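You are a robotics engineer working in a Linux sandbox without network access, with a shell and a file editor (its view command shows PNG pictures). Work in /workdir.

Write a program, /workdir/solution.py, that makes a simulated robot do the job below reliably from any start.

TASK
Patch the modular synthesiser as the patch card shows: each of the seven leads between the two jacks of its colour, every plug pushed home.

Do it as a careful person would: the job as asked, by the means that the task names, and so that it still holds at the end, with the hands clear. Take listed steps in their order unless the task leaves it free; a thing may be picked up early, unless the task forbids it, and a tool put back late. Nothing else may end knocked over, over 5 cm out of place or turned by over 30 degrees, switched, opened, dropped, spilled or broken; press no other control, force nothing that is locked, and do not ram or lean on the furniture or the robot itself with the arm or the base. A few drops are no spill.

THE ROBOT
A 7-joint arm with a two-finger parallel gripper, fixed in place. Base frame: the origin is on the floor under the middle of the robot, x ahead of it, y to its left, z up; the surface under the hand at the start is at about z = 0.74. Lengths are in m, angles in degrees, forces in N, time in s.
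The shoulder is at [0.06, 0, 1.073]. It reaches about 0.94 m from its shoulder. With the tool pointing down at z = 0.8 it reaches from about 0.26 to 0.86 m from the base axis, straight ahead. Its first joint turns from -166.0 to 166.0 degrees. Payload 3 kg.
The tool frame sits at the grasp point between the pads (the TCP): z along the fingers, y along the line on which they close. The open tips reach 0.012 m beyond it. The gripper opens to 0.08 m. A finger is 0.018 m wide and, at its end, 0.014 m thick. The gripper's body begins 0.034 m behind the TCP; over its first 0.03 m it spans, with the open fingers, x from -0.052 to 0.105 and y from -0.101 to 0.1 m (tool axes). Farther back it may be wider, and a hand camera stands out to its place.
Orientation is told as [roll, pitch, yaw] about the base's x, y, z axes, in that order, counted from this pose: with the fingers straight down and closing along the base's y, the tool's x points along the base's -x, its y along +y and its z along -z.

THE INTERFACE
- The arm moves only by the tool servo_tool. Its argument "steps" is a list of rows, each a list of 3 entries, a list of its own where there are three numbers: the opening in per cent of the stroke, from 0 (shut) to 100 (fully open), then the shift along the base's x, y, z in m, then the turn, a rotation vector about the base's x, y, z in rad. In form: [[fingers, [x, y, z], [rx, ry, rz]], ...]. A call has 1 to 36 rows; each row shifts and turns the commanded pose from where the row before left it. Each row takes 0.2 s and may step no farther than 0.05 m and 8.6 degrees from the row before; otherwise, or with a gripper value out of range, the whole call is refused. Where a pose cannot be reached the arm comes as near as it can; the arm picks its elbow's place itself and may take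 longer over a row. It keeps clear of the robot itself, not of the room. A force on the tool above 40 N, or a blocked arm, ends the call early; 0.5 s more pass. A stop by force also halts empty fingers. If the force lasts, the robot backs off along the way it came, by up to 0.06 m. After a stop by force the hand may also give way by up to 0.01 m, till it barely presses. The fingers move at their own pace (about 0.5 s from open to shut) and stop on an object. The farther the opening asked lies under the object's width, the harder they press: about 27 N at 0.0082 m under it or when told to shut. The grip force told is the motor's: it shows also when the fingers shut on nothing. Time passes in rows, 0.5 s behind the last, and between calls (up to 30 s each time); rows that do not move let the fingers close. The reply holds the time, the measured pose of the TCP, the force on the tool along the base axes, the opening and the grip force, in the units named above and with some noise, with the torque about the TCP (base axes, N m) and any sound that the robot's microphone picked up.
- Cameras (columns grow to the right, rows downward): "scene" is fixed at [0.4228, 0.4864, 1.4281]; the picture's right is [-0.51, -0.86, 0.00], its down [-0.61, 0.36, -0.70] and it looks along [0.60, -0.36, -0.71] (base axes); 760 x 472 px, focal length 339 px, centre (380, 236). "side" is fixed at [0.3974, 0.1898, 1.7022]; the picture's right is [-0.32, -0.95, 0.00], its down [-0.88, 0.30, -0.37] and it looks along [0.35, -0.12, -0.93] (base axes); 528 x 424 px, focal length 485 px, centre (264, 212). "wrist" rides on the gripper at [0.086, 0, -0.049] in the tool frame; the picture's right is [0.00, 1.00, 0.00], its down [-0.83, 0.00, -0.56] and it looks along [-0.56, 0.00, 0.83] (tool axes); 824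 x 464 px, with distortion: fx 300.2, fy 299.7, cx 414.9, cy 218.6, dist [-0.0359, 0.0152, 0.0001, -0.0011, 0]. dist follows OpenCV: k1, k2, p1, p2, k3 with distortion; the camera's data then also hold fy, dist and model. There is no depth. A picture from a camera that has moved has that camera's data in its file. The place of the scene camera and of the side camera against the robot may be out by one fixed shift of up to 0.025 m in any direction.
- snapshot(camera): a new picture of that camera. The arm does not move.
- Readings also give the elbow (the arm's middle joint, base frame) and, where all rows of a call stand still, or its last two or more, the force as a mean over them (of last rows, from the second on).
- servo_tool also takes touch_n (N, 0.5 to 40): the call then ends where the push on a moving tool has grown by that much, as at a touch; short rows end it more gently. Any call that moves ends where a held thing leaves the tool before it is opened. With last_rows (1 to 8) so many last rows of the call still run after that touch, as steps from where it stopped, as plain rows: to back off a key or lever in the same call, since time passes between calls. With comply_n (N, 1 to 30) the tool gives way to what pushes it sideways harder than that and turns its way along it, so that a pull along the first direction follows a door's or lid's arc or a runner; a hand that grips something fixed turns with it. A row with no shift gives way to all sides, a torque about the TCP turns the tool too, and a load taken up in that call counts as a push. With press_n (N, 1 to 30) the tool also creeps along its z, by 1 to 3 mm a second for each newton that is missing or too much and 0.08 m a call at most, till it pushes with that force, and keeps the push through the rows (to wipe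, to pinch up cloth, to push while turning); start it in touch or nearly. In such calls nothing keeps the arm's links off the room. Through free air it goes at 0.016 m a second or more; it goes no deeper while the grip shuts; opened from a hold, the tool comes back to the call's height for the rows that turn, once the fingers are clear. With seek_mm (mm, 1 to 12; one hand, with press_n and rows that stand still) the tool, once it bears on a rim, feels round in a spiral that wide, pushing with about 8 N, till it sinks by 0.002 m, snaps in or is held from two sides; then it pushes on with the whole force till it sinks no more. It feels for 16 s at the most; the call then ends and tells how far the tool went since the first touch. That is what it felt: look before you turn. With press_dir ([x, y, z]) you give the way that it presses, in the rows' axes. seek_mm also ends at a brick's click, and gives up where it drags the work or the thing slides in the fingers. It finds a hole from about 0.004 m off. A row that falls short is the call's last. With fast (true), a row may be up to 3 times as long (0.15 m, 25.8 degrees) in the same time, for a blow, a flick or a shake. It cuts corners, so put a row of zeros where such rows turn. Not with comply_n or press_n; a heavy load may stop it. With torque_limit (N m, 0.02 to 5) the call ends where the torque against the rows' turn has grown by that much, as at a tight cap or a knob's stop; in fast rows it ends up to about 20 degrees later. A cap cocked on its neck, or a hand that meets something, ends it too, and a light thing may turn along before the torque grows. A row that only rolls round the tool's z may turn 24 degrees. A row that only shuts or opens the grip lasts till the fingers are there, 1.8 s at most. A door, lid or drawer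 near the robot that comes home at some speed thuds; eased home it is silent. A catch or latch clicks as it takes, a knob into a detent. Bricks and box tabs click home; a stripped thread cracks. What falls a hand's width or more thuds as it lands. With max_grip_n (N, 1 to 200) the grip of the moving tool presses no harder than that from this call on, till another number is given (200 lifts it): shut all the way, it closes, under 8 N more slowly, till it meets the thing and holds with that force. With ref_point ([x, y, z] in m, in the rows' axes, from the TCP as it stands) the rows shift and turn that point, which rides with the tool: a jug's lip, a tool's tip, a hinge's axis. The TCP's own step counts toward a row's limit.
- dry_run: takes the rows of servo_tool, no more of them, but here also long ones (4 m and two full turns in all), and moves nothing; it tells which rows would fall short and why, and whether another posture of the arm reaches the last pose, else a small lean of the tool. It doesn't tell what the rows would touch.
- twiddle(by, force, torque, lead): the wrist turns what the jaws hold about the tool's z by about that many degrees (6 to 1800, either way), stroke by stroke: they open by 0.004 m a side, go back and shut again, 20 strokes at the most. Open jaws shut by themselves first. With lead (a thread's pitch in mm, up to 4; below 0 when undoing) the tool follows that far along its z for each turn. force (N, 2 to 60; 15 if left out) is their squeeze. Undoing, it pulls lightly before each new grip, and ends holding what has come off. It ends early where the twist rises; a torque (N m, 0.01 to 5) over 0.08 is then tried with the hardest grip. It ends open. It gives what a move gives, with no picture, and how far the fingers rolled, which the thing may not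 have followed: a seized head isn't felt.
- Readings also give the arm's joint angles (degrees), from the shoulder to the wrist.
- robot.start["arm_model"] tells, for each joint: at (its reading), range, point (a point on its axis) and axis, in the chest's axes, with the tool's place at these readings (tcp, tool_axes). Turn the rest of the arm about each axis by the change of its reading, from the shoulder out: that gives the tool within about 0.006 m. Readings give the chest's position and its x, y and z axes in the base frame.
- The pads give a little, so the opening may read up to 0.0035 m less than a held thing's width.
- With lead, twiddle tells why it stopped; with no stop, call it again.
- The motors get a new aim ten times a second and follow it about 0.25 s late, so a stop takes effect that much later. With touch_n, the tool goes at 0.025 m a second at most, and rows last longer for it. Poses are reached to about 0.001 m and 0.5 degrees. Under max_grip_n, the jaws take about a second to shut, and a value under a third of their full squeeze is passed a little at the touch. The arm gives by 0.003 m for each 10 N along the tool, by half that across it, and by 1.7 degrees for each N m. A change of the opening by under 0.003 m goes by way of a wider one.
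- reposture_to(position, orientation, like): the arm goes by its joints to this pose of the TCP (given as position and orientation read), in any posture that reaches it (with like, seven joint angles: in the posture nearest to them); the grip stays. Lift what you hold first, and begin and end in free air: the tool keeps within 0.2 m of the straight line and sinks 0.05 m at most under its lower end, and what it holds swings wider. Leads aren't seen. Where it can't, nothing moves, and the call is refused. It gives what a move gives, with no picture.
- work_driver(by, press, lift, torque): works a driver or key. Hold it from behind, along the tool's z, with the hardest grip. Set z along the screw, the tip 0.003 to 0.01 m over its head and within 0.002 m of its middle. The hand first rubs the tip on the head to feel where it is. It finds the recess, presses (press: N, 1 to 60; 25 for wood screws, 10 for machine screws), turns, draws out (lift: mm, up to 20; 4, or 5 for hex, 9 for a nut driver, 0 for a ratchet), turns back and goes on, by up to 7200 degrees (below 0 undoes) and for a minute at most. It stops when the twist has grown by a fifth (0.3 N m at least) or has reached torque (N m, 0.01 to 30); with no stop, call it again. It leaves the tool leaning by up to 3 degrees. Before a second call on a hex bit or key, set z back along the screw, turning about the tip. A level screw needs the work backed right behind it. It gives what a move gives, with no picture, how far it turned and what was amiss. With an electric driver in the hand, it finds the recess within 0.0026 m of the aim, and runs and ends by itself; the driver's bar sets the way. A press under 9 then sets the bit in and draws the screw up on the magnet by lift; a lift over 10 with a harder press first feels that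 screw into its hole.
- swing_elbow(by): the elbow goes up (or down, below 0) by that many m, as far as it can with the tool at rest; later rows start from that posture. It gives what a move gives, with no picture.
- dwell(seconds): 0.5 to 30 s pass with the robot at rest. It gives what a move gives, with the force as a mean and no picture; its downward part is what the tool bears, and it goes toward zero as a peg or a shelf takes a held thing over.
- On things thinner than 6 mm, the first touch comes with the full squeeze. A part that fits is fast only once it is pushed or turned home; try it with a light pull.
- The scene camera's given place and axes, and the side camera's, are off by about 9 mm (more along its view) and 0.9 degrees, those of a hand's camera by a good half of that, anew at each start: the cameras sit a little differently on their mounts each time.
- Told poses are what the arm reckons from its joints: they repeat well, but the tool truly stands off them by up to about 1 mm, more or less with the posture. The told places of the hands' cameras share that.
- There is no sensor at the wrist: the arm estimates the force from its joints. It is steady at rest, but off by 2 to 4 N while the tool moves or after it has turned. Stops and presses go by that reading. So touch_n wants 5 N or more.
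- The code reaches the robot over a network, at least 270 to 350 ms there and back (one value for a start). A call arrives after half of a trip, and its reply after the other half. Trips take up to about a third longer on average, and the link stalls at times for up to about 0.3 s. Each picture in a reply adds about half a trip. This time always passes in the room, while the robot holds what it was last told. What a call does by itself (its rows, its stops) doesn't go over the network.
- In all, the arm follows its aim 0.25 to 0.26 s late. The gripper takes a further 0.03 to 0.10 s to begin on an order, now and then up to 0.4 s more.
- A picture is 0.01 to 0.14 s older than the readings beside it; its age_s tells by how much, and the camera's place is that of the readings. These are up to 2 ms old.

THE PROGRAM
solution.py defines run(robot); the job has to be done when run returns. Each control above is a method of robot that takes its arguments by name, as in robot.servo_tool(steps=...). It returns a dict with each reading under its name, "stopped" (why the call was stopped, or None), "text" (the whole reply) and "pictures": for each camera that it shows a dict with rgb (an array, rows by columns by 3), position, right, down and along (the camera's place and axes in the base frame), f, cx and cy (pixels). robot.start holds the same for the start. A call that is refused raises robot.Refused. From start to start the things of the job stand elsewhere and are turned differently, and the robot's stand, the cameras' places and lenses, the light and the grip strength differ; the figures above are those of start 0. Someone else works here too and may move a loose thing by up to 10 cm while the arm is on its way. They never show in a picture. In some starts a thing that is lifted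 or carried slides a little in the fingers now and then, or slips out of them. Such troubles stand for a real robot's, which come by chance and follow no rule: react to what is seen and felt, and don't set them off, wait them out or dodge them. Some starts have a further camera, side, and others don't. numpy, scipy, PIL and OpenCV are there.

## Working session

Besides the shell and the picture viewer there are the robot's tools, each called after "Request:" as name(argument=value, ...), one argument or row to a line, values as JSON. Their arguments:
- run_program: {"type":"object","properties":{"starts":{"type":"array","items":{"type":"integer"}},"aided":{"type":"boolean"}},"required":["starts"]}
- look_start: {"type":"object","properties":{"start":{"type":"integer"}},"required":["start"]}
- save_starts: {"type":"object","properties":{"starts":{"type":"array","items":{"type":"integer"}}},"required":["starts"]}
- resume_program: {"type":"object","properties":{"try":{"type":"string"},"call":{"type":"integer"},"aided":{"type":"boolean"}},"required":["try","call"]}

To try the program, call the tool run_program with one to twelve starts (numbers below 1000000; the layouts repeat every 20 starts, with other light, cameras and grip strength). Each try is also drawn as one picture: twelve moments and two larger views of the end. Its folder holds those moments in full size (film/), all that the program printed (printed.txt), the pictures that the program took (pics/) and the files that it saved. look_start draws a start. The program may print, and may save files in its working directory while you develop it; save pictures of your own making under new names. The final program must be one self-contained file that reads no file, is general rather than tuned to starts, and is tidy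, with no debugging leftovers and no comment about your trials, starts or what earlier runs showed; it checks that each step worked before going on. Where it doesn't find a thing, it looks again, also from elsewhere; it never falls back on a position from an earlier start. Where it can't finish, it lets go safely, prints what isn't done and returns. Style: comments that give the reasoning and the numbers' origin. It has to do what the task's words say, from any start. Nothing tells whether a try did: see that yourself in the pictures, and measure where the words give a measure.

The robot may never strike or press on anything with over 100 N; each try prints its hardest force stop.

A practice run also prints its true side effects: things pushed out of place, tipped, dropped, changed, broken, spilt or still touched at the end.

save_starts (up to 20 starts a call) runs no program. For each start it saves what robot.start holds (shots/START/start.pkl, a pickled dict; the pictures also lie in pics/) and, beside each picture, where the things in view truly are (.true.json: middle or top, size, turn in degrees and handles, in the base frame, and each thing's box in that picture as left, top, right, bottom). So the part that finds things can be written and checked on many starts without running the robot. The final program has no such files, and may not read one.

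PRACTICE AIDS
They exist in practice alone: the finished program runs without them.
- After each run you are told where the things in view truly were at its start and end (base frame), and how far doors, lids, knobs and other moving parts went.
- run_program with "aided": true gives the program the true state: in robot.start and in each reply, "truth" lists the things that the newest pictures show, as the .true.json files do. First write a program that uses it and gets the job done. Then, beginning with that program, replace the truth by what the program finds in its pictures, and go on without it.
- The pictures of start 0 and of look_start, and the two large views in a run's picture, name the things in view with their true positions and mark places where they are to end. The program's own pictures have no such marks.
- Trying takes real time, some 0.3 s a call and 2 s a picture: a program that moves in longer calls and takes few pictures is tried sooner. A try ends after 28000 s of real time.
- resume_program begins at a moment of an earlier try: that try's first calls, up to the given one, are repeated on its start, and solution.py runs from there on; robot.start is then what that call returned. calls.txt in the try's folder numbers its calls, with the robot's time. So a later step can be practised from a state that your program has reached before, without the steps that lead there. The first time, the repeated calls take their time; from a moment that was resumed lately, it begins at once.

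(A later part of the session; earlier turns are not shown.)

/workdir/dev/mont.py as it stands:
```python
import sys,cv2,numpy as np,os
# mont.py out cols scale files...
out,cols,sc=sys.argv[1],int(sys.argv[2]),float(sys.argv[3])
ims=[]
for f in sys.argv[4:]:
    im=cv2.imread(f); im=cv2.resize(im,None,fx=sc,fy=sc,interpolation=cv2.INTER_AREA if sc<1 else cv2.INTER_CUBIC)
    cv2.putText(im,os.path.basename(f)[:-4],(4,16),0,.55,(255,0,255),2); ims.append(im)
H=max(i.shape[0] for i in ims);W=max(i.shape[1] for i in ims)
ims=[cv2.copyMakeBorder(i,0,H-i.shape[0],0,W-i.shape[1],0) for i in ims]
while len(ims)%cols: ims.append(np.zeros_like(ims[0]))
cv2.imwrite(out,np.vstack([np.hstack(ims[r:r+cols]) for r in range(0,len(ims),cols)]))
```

Request:
run_program(
  starts=[1,2,7,10,16,19],
  aided=true,
)

```text
start 1: the program ran to its end; ended at 75 s after 40 calls; force stops 0; side effects: none; picture: runs/008_start1/film.png
truly, at the start (base frame, m): red modular lead middle [0.862, 0.247, 0.743]; red patch plug middle [0.841, 0.141, 0.745], turned 157.0 degrees; red patch plug middle [0.883, 0.14, 0.745], turned 161.0 degrees; blue modular lead middle [0.694, 0.293, 0.743]; blue patch plug middle [0.708, 0.186, 0.745], turned 29.0 degrees; blue patch plug middle [0.748, 0.199, 0.745], turned 178.0 degrees; pink modular lead middle [0.558, 0.207, 0.743]; pink patch plug middle [0.547, 0.102, 0.745], turned 14.0 degrees; pink patch plug middle [0.583, 0.1, 0.745], turned 173.0 degrees; yellow modular lead middle [0.487, 0.216, 0.743]; yellow patch plug middle [0.445, 0.115, 0.745], turned 10.0 degrees; yellow patch plug middle [0.484, 0.108, 0.745], turned 29.0 degrees; green modular lead middle [0.728, -0.425, 0.744]; green patch plug middle [0.754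, -0.309, 0.745], turned 80.0 degrees; green patch plug middle [0.793, -0.35, 0.745], turned -16.0 degrees; orange modular lead middle [0.701, -0.459, 0.743]
truly, at the end (base frame, m): red modular lead middle [0.862, 0.247, 0.743]; red patch plug middle [0.883, 0.14, 0.745], turned 161.0 degrees; blue modular lead middle [0.694, 0.293, 0.743]; pink modular lead middle [0.558, 0.207, 0.743]; pink patch plug middle [0.547, 0.102, 0.745], turned 14.0 degrees; pink patch plug middle [0.583, 0.1, 0.745], turned 173.0 degrees; yellow modular lead middle [0.487, 0.216, 0.743]; yellow patch plug middle [0.445, 0.115, 0.745], turned 10.0 degrees; yellow patch plug middle [0.484, 0.108, 0.745], turned 29.0 degrees; green modular lead middle [0.728, -0.425, 0.744]; green patch plug middle [0.754, -0.309, 0.745], turned 80.0 degrees; green patch plug middle [0.793, -0.35, 0.745], turned -16.0 degrees; orange modular lead middle [0.701, -0.459, 0.743]; orange patch plug middle [0.671, -0.357, 0.745], turned 28.0 degrees; orange patch plug middle [0.699, -0.351, 0.745], turned -90.0 degrees; purple modular lead middle [0.577, -0.41, 0.743]
 -45.0, -0.7] f=[1.7, 0.5, 2.2] g=0.0197 q=[-72, 49, 64, 126, 47, -26, -87] e=[0.21, -0.23, 1.25]  
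   #28 snap wrist
   #29 servo[2] t=50.5 w=33 p=[0.6601, -0.1985, 0.8199] o=[0.1, -45.0, -0.7] f=[2.2, 0.1, 2.0] g=0.0197 q=[-70, 61, 60, 124, 36, -32, -85] e=[0.23, -0.26, 1.19]  
   #30 servo[3] t=52.8 w=34 p=[0.5758, -0.1973, 0.9011] o=[-0.1, -45.1, -1.4] f=[1.5, 0.9, 2.7] g=0.0197 q=[-89, 44, 73, 145, 35, -29, -75] e=[0.14, -0.24, 1.28]  
   #31 servo[13] t=57.2 w=35 p=[0.4476, -0.0059, 0.8492] o=[0.1, 44.9, -0.8] f=[0.4, 1.0, 0.0] g=0.0197 q=[-8, 22, 7, 125, -2, 78, 2] e=[0.25, -0.02, 1.33]  
   #32 servo[12] t=60.8 w=37 p=[0.6585, 0.0542, 0.9195] o=[0.2, -44.7, -0.9] f=[2.6, 0.5, 0.9] g=0.0197 q=[44, 27, -44, 139, -24, -26, 37] e=[0.24, 0.09, 1.33]  
   #33 servo[1] t=61.8 w=37 p=[0.6652, 0.0544, 0.8851] o=[-0.2, -45.1, -1.1] f=[1.1, 1.2, 1.8] g=0.0197 q=[42, 34, -42, 136, -21, -30, 38] e=[0.27, 0.11, 1.3]  
   #34 servo[2] t=63.4 w=38 p=[0.6661, 0.0531, 0.8467] o=[-0.3, -45.1, -1.1] f=[2.7, 1.8, 2.7] g=0.0197 q=[23, 35, -17, 135, 1, -33, 13] e=[0.29, 0.07, 1.29]  ['out of reach, approached as far as the arm can: row 2 (row 2: joint 6 at its end (1 is at the shoulder); short by 0.026 m and 0.0 degrees)']
   #35 servo[3] t=64.4 w=38 p=[0.6546, 0.0539, 0.855] o=[0.3, -44.8, -1.4] f=[1.6, 0.6, 2.0] g=0.0197 q=[26, 33, -20, 138, -2, -33, 16] e=[0.28, 0.08, 1.3]  ['out of reach, approached as far as the arm can: row 1 (row 1: joint 6 at its end (1 is at the shoulder); short by 0.02 m and 0.0 degrees)']
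   #36 servo[13] t=67.9 w=39 p=[0.448, -0.0475, 0.8504] o=[0.3, 45.1, -15.6] f=[-1.2, 2.3, -0.9] g=0.0197 q=[-6, 22, -4, 125, 6, 78, 2] e=[0.25, -0.02, 1.33]  
   #37 servo[13] t=71.4 w=41 p=[0.6569, -0.0306, 0.9203] o=[0.5, -44.4, -16.4] f=[2.0, 2.3, 2.4] g=0.0197 q=[51, 34, -61, 138, -34, -25, 60] e=[0.25, 0.12, 1.31]  
   #38 servo[1] t=72.5 w=41 p=[0.6636, -0.0306, 0.8852] o=[-0.7, -45.4, -15.4] f=[2.7, 2.1, 4.0] g=0.0197 q=[49, 42, -58, 136, -29, -29, 60] e=[0.27, 0.14, 1.28]  
   #39 servo[2] t=73.9 w=42 p=[0.6646, -0.0303, 0.8211] o=[0.1, -45.1, -16.4] f=[1.5, 2.4, 3.1] g=0.0197 q=[29, 42, -29, 134, 3, -33, 27] e=[0.31, 0.09, 1.26]  
   #40 servo[3] t=75.0 w=42 p=[0.6645, -0.0298, 0.8207] o=[0.1, -45.1, -16.5] f=[1.9, 2.2, 3.0] g=0.0197 q=[29, 42, -29, 134, 3, -33, 27] e=[0.31, 0.09, 1.26]  ['out of reach, approached as far as the arm can: row 1 (row 1: joint 6 at its end (1 is at the shoulder); short by 0.039 m and 0.0 degrees)']
END wall 42 calls 40

start 2: the program ran to its end; ended at 73 s after 40 calls; force stops 0; side effects: none; picture: runs/008_start2/film.png
truly, at the start (base frame, m): red modular lead middle [0.76, 0.265, 0.743]; red patch plug middle [0.734, 0.16, 0.745], turned 154.0 degrees; red patch plug middle [0.776, 0.157, 0.745], turned 158.0 degrees; blue modular lead middle [0.647, 0.258, 0.743]; blue patch plug middle [0.652, 0.15, 0.745], turned 24.0 degrees; blue patch plug middle [0.693, 0.16, 0.745], turned 174.0 degrees; pink modular lead middle [0.513, 0.215, 0.743]; pink patch plug middle [0.473, 0.115, 0.745], turned -1.0 degrees; pink patch plug middle [0.514, 0.107, 0.745], turned 149.0 degrees; yellow modular lead middle [0.374, 0.202, 0.743]; yellow patch plug middle [0.383, 0.094, 0.745], turned 26.0 degrees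; yellow patch plug middle [0.424, 0.105, 0.745], turned 80.0 degrees; green modular lead middle [0.731, -0.474, 0.743]; green patch plug middle [0.702, -0.37, 0.745], turned 171.0 degrees; green patch plug middle [0.744, -0.367, 0.745], turned 29.0 degrees; orange modular lead middle [0.634, -0.453, 0.743]
truly, at the end (base frame, m): red modular lead middle [0.76, 0.265, 0.743]; red patch plug middle [0.734, 0.16, 0.745], turned 154.0 degrees; red patch plug middle [0.776, 0.157, 0.745], turned 158.0 degrees; blue modular lead middle [0.647, 0.258, 0.743]; blue patch plug middle [0.652, 0.15, 0.745], turned 24.0 degrees; blue patch plug middle [0.693, 0.16, 0.745], turned 174.0 degrees; pink modular lead middle [0.513, 0.215, 0.743]; pink patch plug middle [0.473, 0.115, 0.745], turned -1.0 degrees; pink patch plug middle [0.514, 0.107, 0.745], turned 149.0 degrees; yellow modular lead middle [0.374, 0.202, 0.743]; yellow patch plug middle [0.383, 0.094, 0.745], turned 26.0 degrees; yellow patch plug middle [0.424, 0.105, 0.745], turned 80.0 degrees; green modular lead middle [0.731, -0.474, 0.743]; green patch plug middle [0.702, -0.37, 0.745], turned 171.0 degrees; green patch plug middle [0.744, -0.367, 0.745], turned 29.0 degrees; orange modular lead middle [0.634, -0.453, 0.743]
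36]  
   #31 servo[12] t=54.8 w=34 p=[0.3876, -0.0784, 0.851] o=[-0.7, 44.9, 10.4] f=[0.5, 0.6, -3.0] g=0.0200 q=[-29, 15, 22, 138, -18, 73, -4] e=[0.21, -0.05, 1.36]  
   #32 servo[12] t=59.4 w=36 p=[0.5818, 0.0247, 0.9182] o=[0.1, -45.3, 11.1] f=[0.3, -1.7, 3.3] g=0.0200 q=[-56, 25, 61, 154, 17, -33, -35] e=[0.21, -0.1, 1.34]  
   #33 servo[1] t=60.8 w=37 p=[0.5849, 0.0246, 0.9072] o=[-0.4, -44.9, 11.4] f=[1.3, -0.9, 4.1] g=0.0200 q=[-38, 20, 39, 154, 2, -33, -19] e=[0.22, -0.06, 1.35]  ['out of reach, approached as far as the arm can: row 1 (row 1: joint 6 at its end (1 is at the shoulder); short by 0.022 m and 0.0 degrees)']
   #34 servo[2] t=61.8 w=37 p=[0.5851, 0.0245, 0.9029] o=[0.1, -44.6, 11.0] f=[0.3, -1.1, 3.0] g=0.0200 q=[-38, 21, 39, 153, 1, -33, -19] e=[0.23, -0.07, 1.35]  ['out of reach, approached as far as the arm can: row 1 (row 1: joint 6 at its end (1 is at the shoulder); short by 0.04 m and 0.0 degrees)']
   #35 servo[2] t=63.0 w=38 p=[0.5793, 0.0224, 0.904] o=[0.1, -44.6, 11.0] f=[0.7, -1.4, 3.4] g=0.0200 q=[-39, 20, 40, 154, 0, -33, -18] e=[0.22, -0.07, 1.35]  ['out of reach, approached as far as the arm can: row 1 (row 1: joint 6 at its end (1 is at the shoulder); short by 0.035 m and 0.0 degrees)']
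   #36 servo[13] t=66.4 w=39 p=[0.396, -0.1193, 0.8491] o=[0.5, 45.3, -3.7] f=[0.8, 0.3, -2.6] g=0.0200 q=[-50, 22, 34, 132, -18, 77, 3] e=[0.21, -0.11, 1.34]  
   #37 servo[13] t=69.9 w=40 p=[0.5991, -0.0576, 0.9212] o=[0.1, -45.0, -4.0] f=[0.8, -2.4, 4.9] g=0.0200 q=[-2, 15, -7, 151, -9, -31, 6] e=[0.22, -0.01, 1.36]  
   #38 servo[1] t=71.1 w=41 p=[0.6022, -0.0579, 0.9026] o=[-0.1, -44.8, -3.9] f=[0.8, -3.1, 3.2] g=0.0200 q=[-15, 19, 8, 150, -1, -33, -4] e=[0.24, -0.04, 1.35]  ['out of reach, approached as far as the arm can: row 1 (row 1: joint 6 at its end (1 is at the shoulder); short by 0.018 m and 0.0 degrees)']
   #39 servo[2] t=72.1 w=41 p=[0.6029, -0.0588, 0.8968] o=[0.4, -44.4, -4.2] f=[1.4, -2.5, 4.7] g=0.0200 q=[-16, 20, 8, 149, -1, -33, -3] e=[0.24, -0.04, 1.34]  ['out of reach, approached as far as the arm can: row 1 (row 1: joint 6 at its end (1 is at the shoulder); short by 0.036 m and 1.0 degrees)']
   #40 servo[2] t=73.1 w=42 p=[0.5934, -0.0603, 0.8985] o=[0.2, -43.7, -4.1] f=[0.7, -1.2, 4.2] g=0.0200 q=[-19, 18, 12, 151, 0, -32, -5] e=[0.23, -0.04, 1.35]  ['out of reach, approached as far as the arm can: row 1 (row 1: joint 6 at its end (1 is at the shoulder); short by 0.032 m and 1.0 degrees)']
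END wall 42 calls 40

start 7: the program ran to its end; ended at 73 s after 40 calls; force stops 0; side effects: none; picture: runs/008_start7/film.png
truly, at the start (base frame, m): red modular lead middle [0.811, 0.373, 0.743]; red patch plug middle [0.825, 0.266, 0.745], turned 39.0 degrees; red patch plug middle [0.865, 0.279, 0.745], turned 173.0 degrees; blue modular lead middle [0.802, 0.257, 0.743]; blue patch plug middle [0.786, 0.164, 0.745], turned -15.0 degrees; blue patch plug middle [0.825, 0.148, 0.745], turned 151.0 degrees; pink modular lead middle [0.631, 0.386, 0.743]; pink patch plug middle [0.624, 0.277, 0.745], turned 18.0 degrees; pink patch plug middle [0.666, 0.283, 0.745], turned 167.0 degrees; yellow modular lead middle [0.487, 0.219, 0.743]; yellow patch plug middle [0.506, 0.112, 0.745], turned 32.0 degrees; yellow patch plug middle [0.545, 0.128, 0.745], turned 86.0 degrees; green modular lead middle [0.767, -0.354, 0.743]; green patch plug middle [0.769, -0.246, 0.745], turned 162.0 degrees; green patch plug middle [0.81, -0.255, 0.745], turned 11.0 degrees; orange modular lead middle [0.763, -0.2, 0.743]
truly, at the end (base frame, m): red modular lead middle [0.811, 0.373, 0.743]; red patch plug middle [0.825, 0.266, 0.745], turned 39.0 degrees; red patch plug middle [0.865, 0.279, 0.745], turned 173.0 degrees; blue modular lead middle [0.802, 0.257, 0.743]; blue patch plug middle [0.786, 0.164, 0.745], turned -15.0 degrees; blue patch plug middle [0.825, 0.148, 0.745], turned 151.0 degrees; pink modular lead middle [0.631, 0.386, 0.743]; pink patch plug middle [0.624, 0.277, 0.745], turned 18.0 degrees; pink patch plug middle [0.666, 0.283, 0.745], turned 167.0 degrees; yellow modular lead middle [0.487, 0.219, 0.743]; yellow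 patch plug middle [0.506, 0.112, 0.745], turned 32.0 degrees; yellow patch plug middle [0.545, 0.128, 0.745], turned 86.0 degrees; green modular lead middle [0.767, -0.354, 0.743]; green patch plug middle [0.769, -0.246, 0.745], turned 162.0 degrees; green patch plug middle [0.81, -0.255, 0.745], turned 11.0 degrees; orange modular lead middle [0.763, -0.2, 0.743]
0.16, 0.02, 1.38]  
   #25 servo[13] t=42.7 w=33 p=[0.4101, -0.0589, 0.8512] o=[-0.2, 45.2, 4.5] f=[-0.6, 0.8, -1.2] g=0.0199 q=[3, 18, -9, 133, -5, 75, -7] e=[0.23, -0.0, 1.35]  
   #26 servo[13] t=46.4 w=35 p=[0.626, -0.1018, 0.9196] o=[-0.5, -44.9, 5.2] f=[-1.8, 2.1, 1.7] g=0.0199 q=[-22, 15, 16, 126, 131, 6, -143] e=[0.22, -0.04, 1.36]  
   #27 servo[1] t=47.4 w=35 p=[0.6313, -0.1024, 0.8846] o=[0.0, -45.3, 5.0] f=[-1.6, 2.2, 2.1] g=0.0199 q=[-18, 20, 11, 124, 138, 10, -151] e=[0.24, -0.04, 1.34]  
   #28 snap wrist
   #29 servo[2] t=49.1 w=37 p=[0.6317, -0.1031, 0.821] o=[0.2, -45.0, 4.8] f=[-1.8, 1.7, 2.2] g=0.0199 q=[-15, 28, 6, 121, 146, 15, -160] e=[0.28, -0.05, 1.31]  
   #30 servo[3] t=50.5 w=37 p=[0.5453, -0.11, 0.8988] o=[0.2, -44.9, 4.8] f=[-1.8, 1.3, 1.3] g=0.0199 q=[-19, 7, 9, 141, 136, 15, -149] e=[0.17, -0.03, 1.38]  
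   #31 servo[12] t=54.3 w=39 p=[0.3999, 0.0683, 0.8505] o=[0.2, 45.0, 5.3] f=[-0.2, 0.0, 0.0] g=0.0199 q=[-5, 17, 14, 134, 0, 74, 6] e=[0.23, 0.01, 1.35]  
   #32 servo[13] t=58.8 w=40 p=[0.6047, 0.1489, 0.9192] o=[0.1, -44.8, 5.0] f=[-2.5, 2.6, 0.2] g=0.0199 q=[-47, 23, 58, 132, -126, 20, 116] e=[0.22, -0.07, 1.35]  
   #33 servo[1] t=60.0 w=41 p=[0.6081, 0.149, 0.8852] o=[-0.1, -45.3, 5.2] f=[-2.8, 1.8, 0.4] g=0.0199 q=[-49, 34, 60, 132, -132, 28, 115] e=[0.25, -0.11, 1.31]  
   #34 servo[2] t=61.2 w=41 p=[0.6094, 0.1494, 0.8199] o=[-0.3, -45.2, 5.1] f=[-1.3, 3.0, 1.4] g=0.0199 q=[-51, 52, 61, 131, -141, 40, 110] e=[0.29, -0.17, 1.24]  
   #35 servo[3] t=62.6 w=42 p=[0.5238, 0.1399, 0.8992] o=[0.0, -44.7, 4.9] f=[-1.7, 2.6, 1.9] g=0.0199 q=[-76, 50, 84, 151, -132, 46, 102] e=[0.2, -0.22, 1.27]  
   #36 servo[13] t=66.0 w=43 p=[0.4029, 0.027, 0.8506] o=[0.1, 44.8, -10.1] f=[0.0, -0.1, -1.2] g=0.0199 q=[-76, 57, 74, 133, -36, 86, 46] e=[0.21, -0.25, 1.23]  
   #37 servo[12] t=69.3 w=44 p=[0.6105, 0.0636, 0.9198] o=[0.3, -44.8, -10.2] f=[-1.8, 2.4, 0.6] g=0.0199 q=[-73, 40, 78, 138, -122, 41, 106] e=[0.2, -0.18, 1.3]  
   #38 servo[1] t=70.3 w=45 p=[0.6171, 0.0654, 0.8849] o=[-0.6, -45.2, -9.6] f=[-2.1, 1.3, 0.4] g=0.0199 q=[-67, 44, 72, 136, -128, 44, 109] e=[0.23, -0.19, 1.28]  
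   #39 servo[2] t=71.5 w=46 p=[0.6161, 0.0659, 0.8204] o=[0.4, -44.9, -10.2] f=[-1.8, 0.7, 1.6] g=0.0199 q=[-65, 59, 66, 135, -139, 52, 108] e=[0.25, -0.23, 1.21]  
   #40 servo[3] t=72.9 w=46 p=[0.5315, 0.0561, 0.8994] o=[0.3, -44.8, -10.2] f=[-1.5, 1.6, 0.7] g=0.0199 q=[-87, 52, 86, 153, -130, 52, 105] e=[0.15, -0.25, 1.26]  
END wall 46 calls 40

start 10: the program ran to its end; ended at 69 s after 40 calls; force stops 0; side effects: none; picture: runs/008_start10/film.png
truly, at the start (base frame, m): red modular lead middle [0.782, -0.24, 0.743]; red patch plug middle [0.709, -0.324, 0.745], turned 108.0 degrees; red patch plug middle [0.748, -0.337, 0.745], turned 151.0 degrees; blue modular lead middle [0.789, -0.15, 0.744]; blue patch plug middle [0.706, -0.219, 0.745], turned -41.0 degrees; blue patch plug middle [0.733, -0.243, 0.745], turned -41.0 degrees; pink modular lead middle [0.766, -0.095, 0.743]; pink patch plug middle [0.662, -0.142, 0.745], turned 1.0 degrees; pink patch plug middle [0.69, -0.16, 0.745], turned -49.0 degrees; yellow modular lead middle [0.637, -0.022, 0.743]; yellow patch plug middle [0.557, -0.095, 0.745], turned -26.0 degrees; yellow patch plug middle [0.591, -0.12, 0.745], turned 29.0 degrees; green modular lead middle [0.421, -0.718, 0.743]; green patch plug middle [0.508, -0.653, 0.745], turned 103.0 degrees; green patch plug middle [0.526, -0.691, 0.745], turned -40.0 degrees; orange modular lead middle [0.258, -0.619, 0.743]
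truly, at the end (base frame, m): red modular lead middle [0.782, -0.24, 0.743]; red patch plug middle [0.709, -0.324, 0.745], turned 108.0 degrees; red patch plug middle [0.748, -0.337, 0.745], turned 151.0 degrees; blue modular lead middle [0.789, -0.15, 0.744]; blue patch plug middle [0.706, -0.219, 0.745], turned -41.0 degrees; blue patch plug middle [0.733, -0.243, 0.745], turned -41.0 degrees; pink modular lead middle [0.766, -0.095, 0.743]; pink patch plug middle [0.662, -0.142, 0.745], turned 1.0 degrees; pink patch plug middle [0.69, -0.16, 0.745], turned -49.0 degrees; yellow modular lead middle [0.637, -0.022, 0.743]; yellow patch plug middle [0.557, -0.095, 0.745], turned -26.0 degrees; yellow patch plug middle [0.591, -0.12, 0.745], turned 29.0 degrees; green modular lead middle [0.421, -0.718, 0.743]; green patch plug middle [0.508, -0.653, 0.745], turned 103.0 degrees; green patch plug middle [0.526, -0.691, 0.745], turned -40.0 degrees; orange modular lead middle [0.258, -0.619, 0.743]
[-0.3, 2.2, -1.4] g=0.0200 q=[-163, 51, 85, 160, -140, 29, 87] e=[-0.15, -0.15, 1.27]  
   #31 servo[12] t=53.0 w=37 p=[0.3258, -0.2431, 0.8796] o=[0.2, -11.7, -46.1] f=[0.2, -0.8, -0.4] g=0.0200 q=[-153, -27, 96, 147, -119, -32, 119] e=[0.23, -0.01, 1.35]  ['out of reach, approached as far as the arm can: row 5 (row 5: joint 6, 7 at its end (1 is at the shoulder); short by 0.01 m and 4.0 degrees)']
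   #32 servo[6] t=55.0 w=38 p=[0.4758, -0.221, 0.909] o=[-0.2, -33.9, -45.8] f=[-1.2, 0.2, -0.3] g=0.0200 q=[-163, -5, 128, 145, -108, 3, 118] e=[0.15, -0.04, 1.38]  ['out of reach, approached as far as the arm can: row 5 (row 5: joint 1, 7 at its end (1 is at the shoulder); short by 0.035 m and 5.0 degrees)']
   #33 servo[2] t=56.0 w=39 p=[0.479, -0.2205, 0.9089] o=[-0.2, -33.8, -45.9] f=[0.3, -0.2, 0.3] g=0.0200 q=[-163, -5, 127, 144, -107, 3, 118] e=[0.15, -0.04, 1.38]  ['out of reach, approached as far as the arm can: row 1 (row 1: joint 1, 7 at its end (1 is at the shoulder); short by 0.036 m and 5.0 degrees)']
   #34 servo[3] t=57.0 w=39 p=[0.4805, -0.2203, 0.9082] o=[-0.6, -34.1, -45.6] f=[-1.0, 0.8, -1.0] g=0.0200 q=[-163, -6, 128, 144, -107, 3, 118] e=[0.16, -0.04, 1.38]  ['out of reach, approached as far as the arm can: row 1 (row 1: joint 1, 7 at its end (1 is at the shoulder); short by 0.036 m and 4.0 degrees)']
   #35 servo[2] t=58.0 w=39 p=[0.4814, -0.2157, 0.9086] o=[-0.7, -34.6, -45.5] f=[-0.1, 1.1, 1.0] g=0.0200 q=[-162, -5, 128, 145, -108, 4, 120] e=[0.15, -0.04, 1.38]  ['out of reach, approached as far as the arm can: row 1 (row 1: joint 1, 7 at its end (1 is at the shoulder); short by 0.03 m and 5.0 degrees)']
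   #36 servo[11] t=61.1 w=40 p=[0.3251, -0.1318, 0.8507] o=[-0.2, 45.2, -60.9] f=[-1.0, 0.8, -0.7] g=0.0200 q=[-110, 26, 69, 148, -6, 65, 32] e=[0.08, -0.18, 1.34]  
   #37 servo[13] t=65.1 w=42 p=[0.4863, -0.2685, 0.9195] o=[0.7, -45.0, -61.5] f=[-0.3, 3.0, 1.2] g=0.0200 q=[-129, -33, 106, 156, 2, -19, 48] e=[0.24, 0.1, 1.33]  
   #38 servo[1] t=66.1 w=42 p=[0.4906, -0.2733, 0.8849] o=[0.0, -45.3, -61.0] f=[0.5, 2.5, 0.2] g=0.0200 q=[-139, -38, 116, 154, 2, -24, 51] e=[0.28, 0.09, 1.3]  
   #39 servo[2] t=67.3 w=43 p=[0.4902, -0.2724, 0.8203] o=[-0.2, -44.8, -61.1] f=[0.4, 1.4, 0.7] g=0.0200 q=[-148, -48, 127, 150, 3, -30, 58] e=[0.32, 0.09, 1.25]  
   #40 servo[3] t=68.8 w=44 p=[0.4296, -0.2108, 0.8999] o=[-0.2, -45.1, -60.5] f=[-0.9, 0.4, 1.5] g=0.0200 q=[-115, -35, 103, 168, 10, -24, 49] e=[0.22, 0.14, 1.32]  
END wall 44 calls 40

start 16: the program ran to its end; ended at 72 s after 40 calls; force stops 0; side effects: none; picture: runs/008_start16/film.png
truly, at the start (base frame, m): red modular lead middle [0.81, -0.379, 0.743]; red patch plug middle [0.722, -0.444, 0.745], turned 110.0 degrees; red patch plug middle [0.753, -0.472, 0.745], turned 117.0 degrees; blue modular lead middle [0.702, -0.393, 0.743]; blue patch plug middle [0.601, -0.434, 0.745], turned -47.0 degrees; blue patch plug middle [0.624, -0.469, 0.745], turned 105.0 degrees; pink modular lead middle [0.655, -0.217, 0.743]; pink patch plug middle [0.554, -0.256, 0.745], turned -48.0 degrees; pink patch plug middle [0.576, -0.291, 0.745], turned 102.0 degrees; yellow modular lead middle [0.546, -0.08, 0.743]; yellow patch plug middle [0.498, -0.177, 0.745], turned -5.0 degrees; yellow patch plug middle [0.538, -0.188, 0.745], turned 49.0 degrees; green modular lead middle [0.296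, -0.733, 0.743]; green patch plug middle [0.371, -0.657, 0.745], turned 92.0 degrees; green patch plug middle [0.398, -0.689, 0.745], turned 47.0 degrees; orange modular lead middle [0.2, -0.745, 0.743]
truly, at the end (base frame, m): red modular lead middle [0.81, -0.379, 0.743]; red patch plug middle [0.722, -0.444, 0.745], turned 110.0 degrees; red patch plug middle [0.753, -0.472, 0.745], turned 117.0 degrees; blue modular lead middle [0.702, -0.393, 0.743]; blue patch plug middle [0.601, -0.434, 0.745], turned -47.0 degrees; blue patch plug middle [0.624, -0.469, 0.745], turned 105.0 degrees; pink modular lead middle [0.655, -0.217, 0.743]; pink patch plug middle [0.554, -0.256, 0.745], turned -48.0 degrees; pink patch plug middle [0.576, -0.291, 0.745], turned 102.0 degrees; yellow modular lead middle [0.546, -0.08, 0.743]; yellow patch plug middle [0.498, -0.177, 0.745], turned -5.0 degrees; yellow patch plug middle [0.538, -0.188, 0.745], turned 49.0 degrees; green modular lead middle [0.296, -0.733, 0.743]; green patch plug middle [0.371, -0.657, 0.745], turned 92.0 degrees; green patch plug middle [0.398, -0.689, 0.745], turned 47.0 degrees; orange modular lead middle [0.2, -0.745, 0.743]
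its end (1 is at the shoulder); short by 0.039 m and 1.0 degrees)']
   #30 servo[2] t=50.8 w=37 p=[0.2669, -0.4709, 0.9022] o=[0.2, -44.6, -54.9] f=[-0.4, -0.6, 0.0] g=0.0201 q=[-118, 23, 49, 155, 2, -33, -25] e=[0.03, -0.18, 1.34]  ['out of reach, approached as far as the arm can: row 1 (row 1: joint 6 at its end (1 is at the shoulder); short by 0.036 m and 0.0 degrees)']
   #31 servo[12] t=54.0 w=38 p=[0.3019, -0.1918, 0.8503] o=[-0.4, 45.1, -55.4] f=[0.0, 1.7, -1.9] g=0.0201 q=[-103, 22, 58, 142, -8, 71, 21] e=[0.09, -0.17, 1.35]  
   #32 servo[13] t=57.6 w=39 p=[0.4759, -0.3289, 0.9201] o=[0.1, -44.6, -55.1] f=[-1.2, -1.0, 0.4] g=0.0201 q=[-154, -25, 120, 153, 0, -26, 31] e=[0.24, 0.01, 1.34]  
   #33 servo[1] t=58.6 w=40 p=[0.4778, -0.3327, 0.8858] o=[-0.1, -45.5, -54.9] f=[-1.5, -0.6, 1.0] g=0.0201 q=[-162, -32, 127, 151, -2, -32, 37] e=[0.28, 0.0, 1.31]  
   #34 servo[2] t=59.7 w=40 p=[0.4794, -0.3321, 0.8717] o=[-0.6, -45.1, -54.5] f=[-0.4, -0.3, 1.0] g=0.0201 q=[-164, -34, 129, 150, -3, -33, 38] e=[0.29, 0.0, 1.3]  ['out of reach, approached as far as the arm can: row 1 (row 1: joint 1, 6 at its end (1 is at the shoulder); short by 0.019 m and 0.0 degrees)']
   #35 servo[3] t=60.8 w=41 p=[0.4664, -0.3142, 0.8791] o=[0.0, -44.7, -54.9] f=[0.2, -0.4, -0.2] g=0.0201 q=[-164, -29, 133, 154, 6, -33, 29] e=[0.27, -0.0, 1.32]  ['out of reach, approached as far as the arm can: row 1 (row 1: joint 1, 6 at its end (1 is at the shoulder); short by 0.007 m and 0.0 degrees)']
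   #36 servo[13] t=64.3 w=42 p=[0.2697, -0.2149, 0.8518] o=[-0.1, 45.2, -70.1] f=[-1.0, 2.0, -2.2] g=0.0201 q=[-163, -28, 112, 142, 34, 80, -11] e=[0.25, -0.02, 1.34]  
   #37 servo[13] t=68.0 w=43 p=[0.4056, -0.3765, 0.9191] o=[-0.1, -45.1, -70.3] f=[-0.6, 1.1, -0.7] g=0.0201 q=[-163, -22, 128, 154, 29, -25, 13] e=[0.24, -0.01, 1.35]  
   #38 servo[1] t=69.1 w=44 p=[0.4092, -0.3811, 0.8851] o=[-0.1, -45.1, -69.9] f=[-1.6, 0.6, 0.3] g=0.0201 q=[-164, -33, 124, 153, 6, -29, 38] e=[0.28, -0.01, 1.31]  
   #39 servo[2] t=70.3 w=45 p=[0.4104, -0.3803, 0.8423] o=[-0.4, -44.8, -69.9] f=[-1.1, 0.4, -0.3] g=0.0201 q=[-164, -46, 122, 151, -8, -33, 58] e=[0.33, 0.0, 1.26]  ['out of reach, approached as far as the arm can: row 2 (row 2: joint 1, 6 at its end (1 is at the shoulder); short by 0.023 m and 0.0 degrees)']
   #40 servo[3] t=72.0 w=45 p=[0.3601, -0.311, 0.9001] o=[0.2, -44.9, -70.1] f=[-0.7, 0.6, 0.1] g=0.0201 q=[-140, -30, 107, 168, 6, -31, 42] e=[0.25, 0.06, 1.33]  
END wall 45 calls 40

start 19: the program ran to its end; ended at 81 s after 40 calls; force stops 0; side effects: none; picture: runs/008_start19/film.png
truly, at the start (base frame, m): red modular lead middle [0.77, 0.269, 0.743]; red patch plug middle [0.742, 0.164, 0.745], turned 153.0 degrees; red patch plug middle [0.783, 0.161, 0.745], turned 157.0 degrees; blue modular lead middle [0.66, 0.258, 0.743]; blue patch plug middle [0.649, 0.15, 0.745], turned 15.0 degrees; blue patch plug middle [0.691, 0.154, 0.745], turned 165.0 degrees; pink modular lead middle [0.586, 0.262, 0.743]; pink patch plug middle [0.555, 0.159, 0.745], turned 4.0 degrees; pink patch plug middle [0.596, 0.154, 0.745], turned 154.0 degrees; yellow modular lead middle [0.464, 0.281, 0.743]; yellow patch plug middle [0.47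, 0.173, 0.745], turned 24.0 degrees; yellow patch plug middle [0.51, 0.183, 0.745], turned 79.0 degrees; green modular lead middle [0.717, -0.446, 0.743]; green patch plug middle [0.697, -0.34, 0.745], turned 167.0 degrees; green patch plug middle [0.739, -0.34, 0.745], turned 24.0 degrees; orange modular lead middle [0.65, -0.471, 0.743]
truly, at the end (base frame, m): red modular lead middle [0.77, 0.269, 0.743]; red patch plug middle [0.742, 0.164, 0.745], turned 153.0 degrees; red patch plug middle [0.783, 0.161, 0.745], turned 157.0 degrees; blue modular lead middle [0.66, 0.258, 0.743]; pink modular lead middle [0.586, 0.262, 0.743]; pink patch plug middle [0.555, 0.159, 0.745], turned 4.0 degrees; yellow modular lead middle [0.464, 0.281, 0.743]; yellow patch plug middle [0.47, 0.173, 0.745], turned 24.0 degrees; yellow patch plug middle [0.51, 0.183, 0.745], turned 79.0 degrees; green modular lead middle [0.717, -0.446, 0.743]; green patch plug middle [0.697, -0.34, 0.745], turned 167.0 degrees; green patch plug middle [0.739, -0.34, 0.745], turned 24.0 degrees; orange modular lead middle [0.65, -0.471, 0.743]; orange patch plug middle [0.619, -0.367, 0.745], turned 52.0 degrees; orange patch plug middle [0.661, -0.363, 0.745], turned 18.0 degrees; purple modular lead middle [0.362, -0.338, 0.743]
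008] o=[-0.2, -45.0, -10.0] f=[-0.8, -0.1, -0.7] g=0.0197 q=[-42, -3, 18, 152, 143, 17, -154] e=[0.12, -0.02, 1.39]  
   #31 servo[13] t=62.7 w=41 p=[0.3494, 0.0201, 0.8503] o=[0.0, 44.9, -10.0] f=[1.0, -0.4, 0.2] g=0.0197 q=[-52, 15, 50, 146, -3, 69, 14] e=[0.19, -0.07, 1.36]  
   #32 servo[12] t=66.1 w=42 p=[0.5679, 0.0454, 0.9197] o=[-0.1, -44.7, -9.8] f=[-0.7, -1.1, 0.0] g=0.0197 q=[-106, -26, 113, 156, -8, -29, 37] e=[0.18, 0.14, 1.34]  
   #33 servo[1] t=67.9 w=43 p=[0.572, 0.0441, 0.8938] o=[-0.2, -44.8, -9.8] f=[-1.6, -0.4, 0.2] g=0.0197 q=[-118, -27, 127, 155, -1, -33, 31] e=[0.21, 0.14, 1.33]  ['out of reach, approached as far as the arm can: row 1 (row 1: joint 6 at its end (1 is at the shoulder); short by 0.009 m and 0.0 degrees)']
   #34 servo[2] t=69.0 w=43 p=[0.5719, 0.0444, 0.8924] o=[-0.2, -44.8, -9.7] f=[-1.4, -0.4, 0.3] g=0.0197 q=[-117, -28, 126, 155, -3, -33, 33] e=[0.21, 0.14, 1.33]  ['out of reach, approached as far as the arm can: row 1 (row 1: joint 6 at its end (1 is at the shoulder); short by 0.035 m and 0.0 degrees)']
   #35 servo[2] t=70.2 w=44 p=[0.5614, 0.0465, 0.8955] o=[-0.2, -44.8, -10.3] f=[-1.3, -1.2, 0.5] g=0.0197 q=[-113, -28, 122, 156, -2, -33, 35] e=[0.2, 0.15, 1.33]  ['out of reach, approached as far as the arm can: row 1 (row 1: joint 6 at its end (1 is at the shoulder); short by 0.032 m and 0.0 degrees)']
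   #36 servo[13] t=73.8 w=45 p=[0.3416, -0.021, 0.8499] o=[0.3, 45.0, -24.9] f=[-0.2, -0.1, 1.2] g=0.0197 q=[-64, 13, 51, 148, 1, 68, 15] e=[0.17, -0.08, 1.37]  
   #37 servo[13] t=77.2 w=47 p=[0.5527, -0.0375, 0.9201] o=[-0.3, -44.9, -24.9] f=[-1.8, 0.2, 0.2] g=0.0197 q=[-107, -26, 111, 159, 5, -26, 34] e=[0.18, 0.14, 1.34]  
   #38 servo[1] t=78.8 w=47 p=[0.5585, -0.0379, 0.8846] o=[0.1, -44.9, -24.9] f=[-1.8, 1.1, 0.5] g=0.0197 q=[-119, -32, 122, 156, 2, -31, 40] e=[0.22, 0.14, 1.32]  
   #39 servo[2] t=79.9 w=48 p=[0.5583, -0.0385, 0.8731] o=[0.1, -44.9, -25.0] f=[-0.6, -0.1, 0.5] g=0.0197 q=[-121, -34, 124, 156, 1, -33, 41] e=[0.23, 0.15, 1.31]  ['out of reach, approached as far as the arm can: row 1 (row 1: joint 6 at its end (1 is at the shoulder); short by 0.021 m and 0.0 degrees)']
   #40 servo[2] t=81.0 w=48 p=[0.5429, -0.0356, 0.8796] o=[0.1, -44.8, -25.4] f=[-2.4, 0.4, 1.2] g=0.0197 q=[-117, -32, 122, 159, 3, -33, 40] e=[0.22, 0.15, 1.32]  ['out of reach, approached as far as the arm can: row 1 (row 1: joint 6 at its end (1 is at the shoulder); short by 0.027 m and 0.0 degrees)']
END wall 48 calls 40
```

```bash
cd /workdir; ls runs; tail -n1 runs/*/printed.txt | tail -20
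```

```text
002_start0
003_start0
004_start0
005_start0
006_start0
007_start0
008_start1
008_start10
008_start16
008_start19
008_start2
008_start7
==> runs/007_start0/printed.txt <==
snap 7 scene  wall 0.6

==> runs/008_start1/printed.txt <==
END wall 42 calls 40

==> runs/008_start10/printed.txt <==
END wall 44 calls 40

==> runs/008_start16/printed.txt <==
END wall 45 calls 40

==> runs/008_start19/printed.txt <==
END wall 48 calls 40

==> runs/008_start2/printed.txt <==
END wall 42 calls 40

==> runs/008_start7/printed.txt <==
END wall 46 calls 40
```

```bash
cd /workdir; python3 dev/mont.py pics/a.png 3 .75 $(ls runs/008_start7/pics/*wrist.png | tail -n +2);  python3 dev/mont.py pics/b.png 3 .75 $(for k in 1 2 10 16 19; do ls runs/008_start$k/pics/*wrist.png | sed -n '2,4p'; done)
```

```text
(no output)
```

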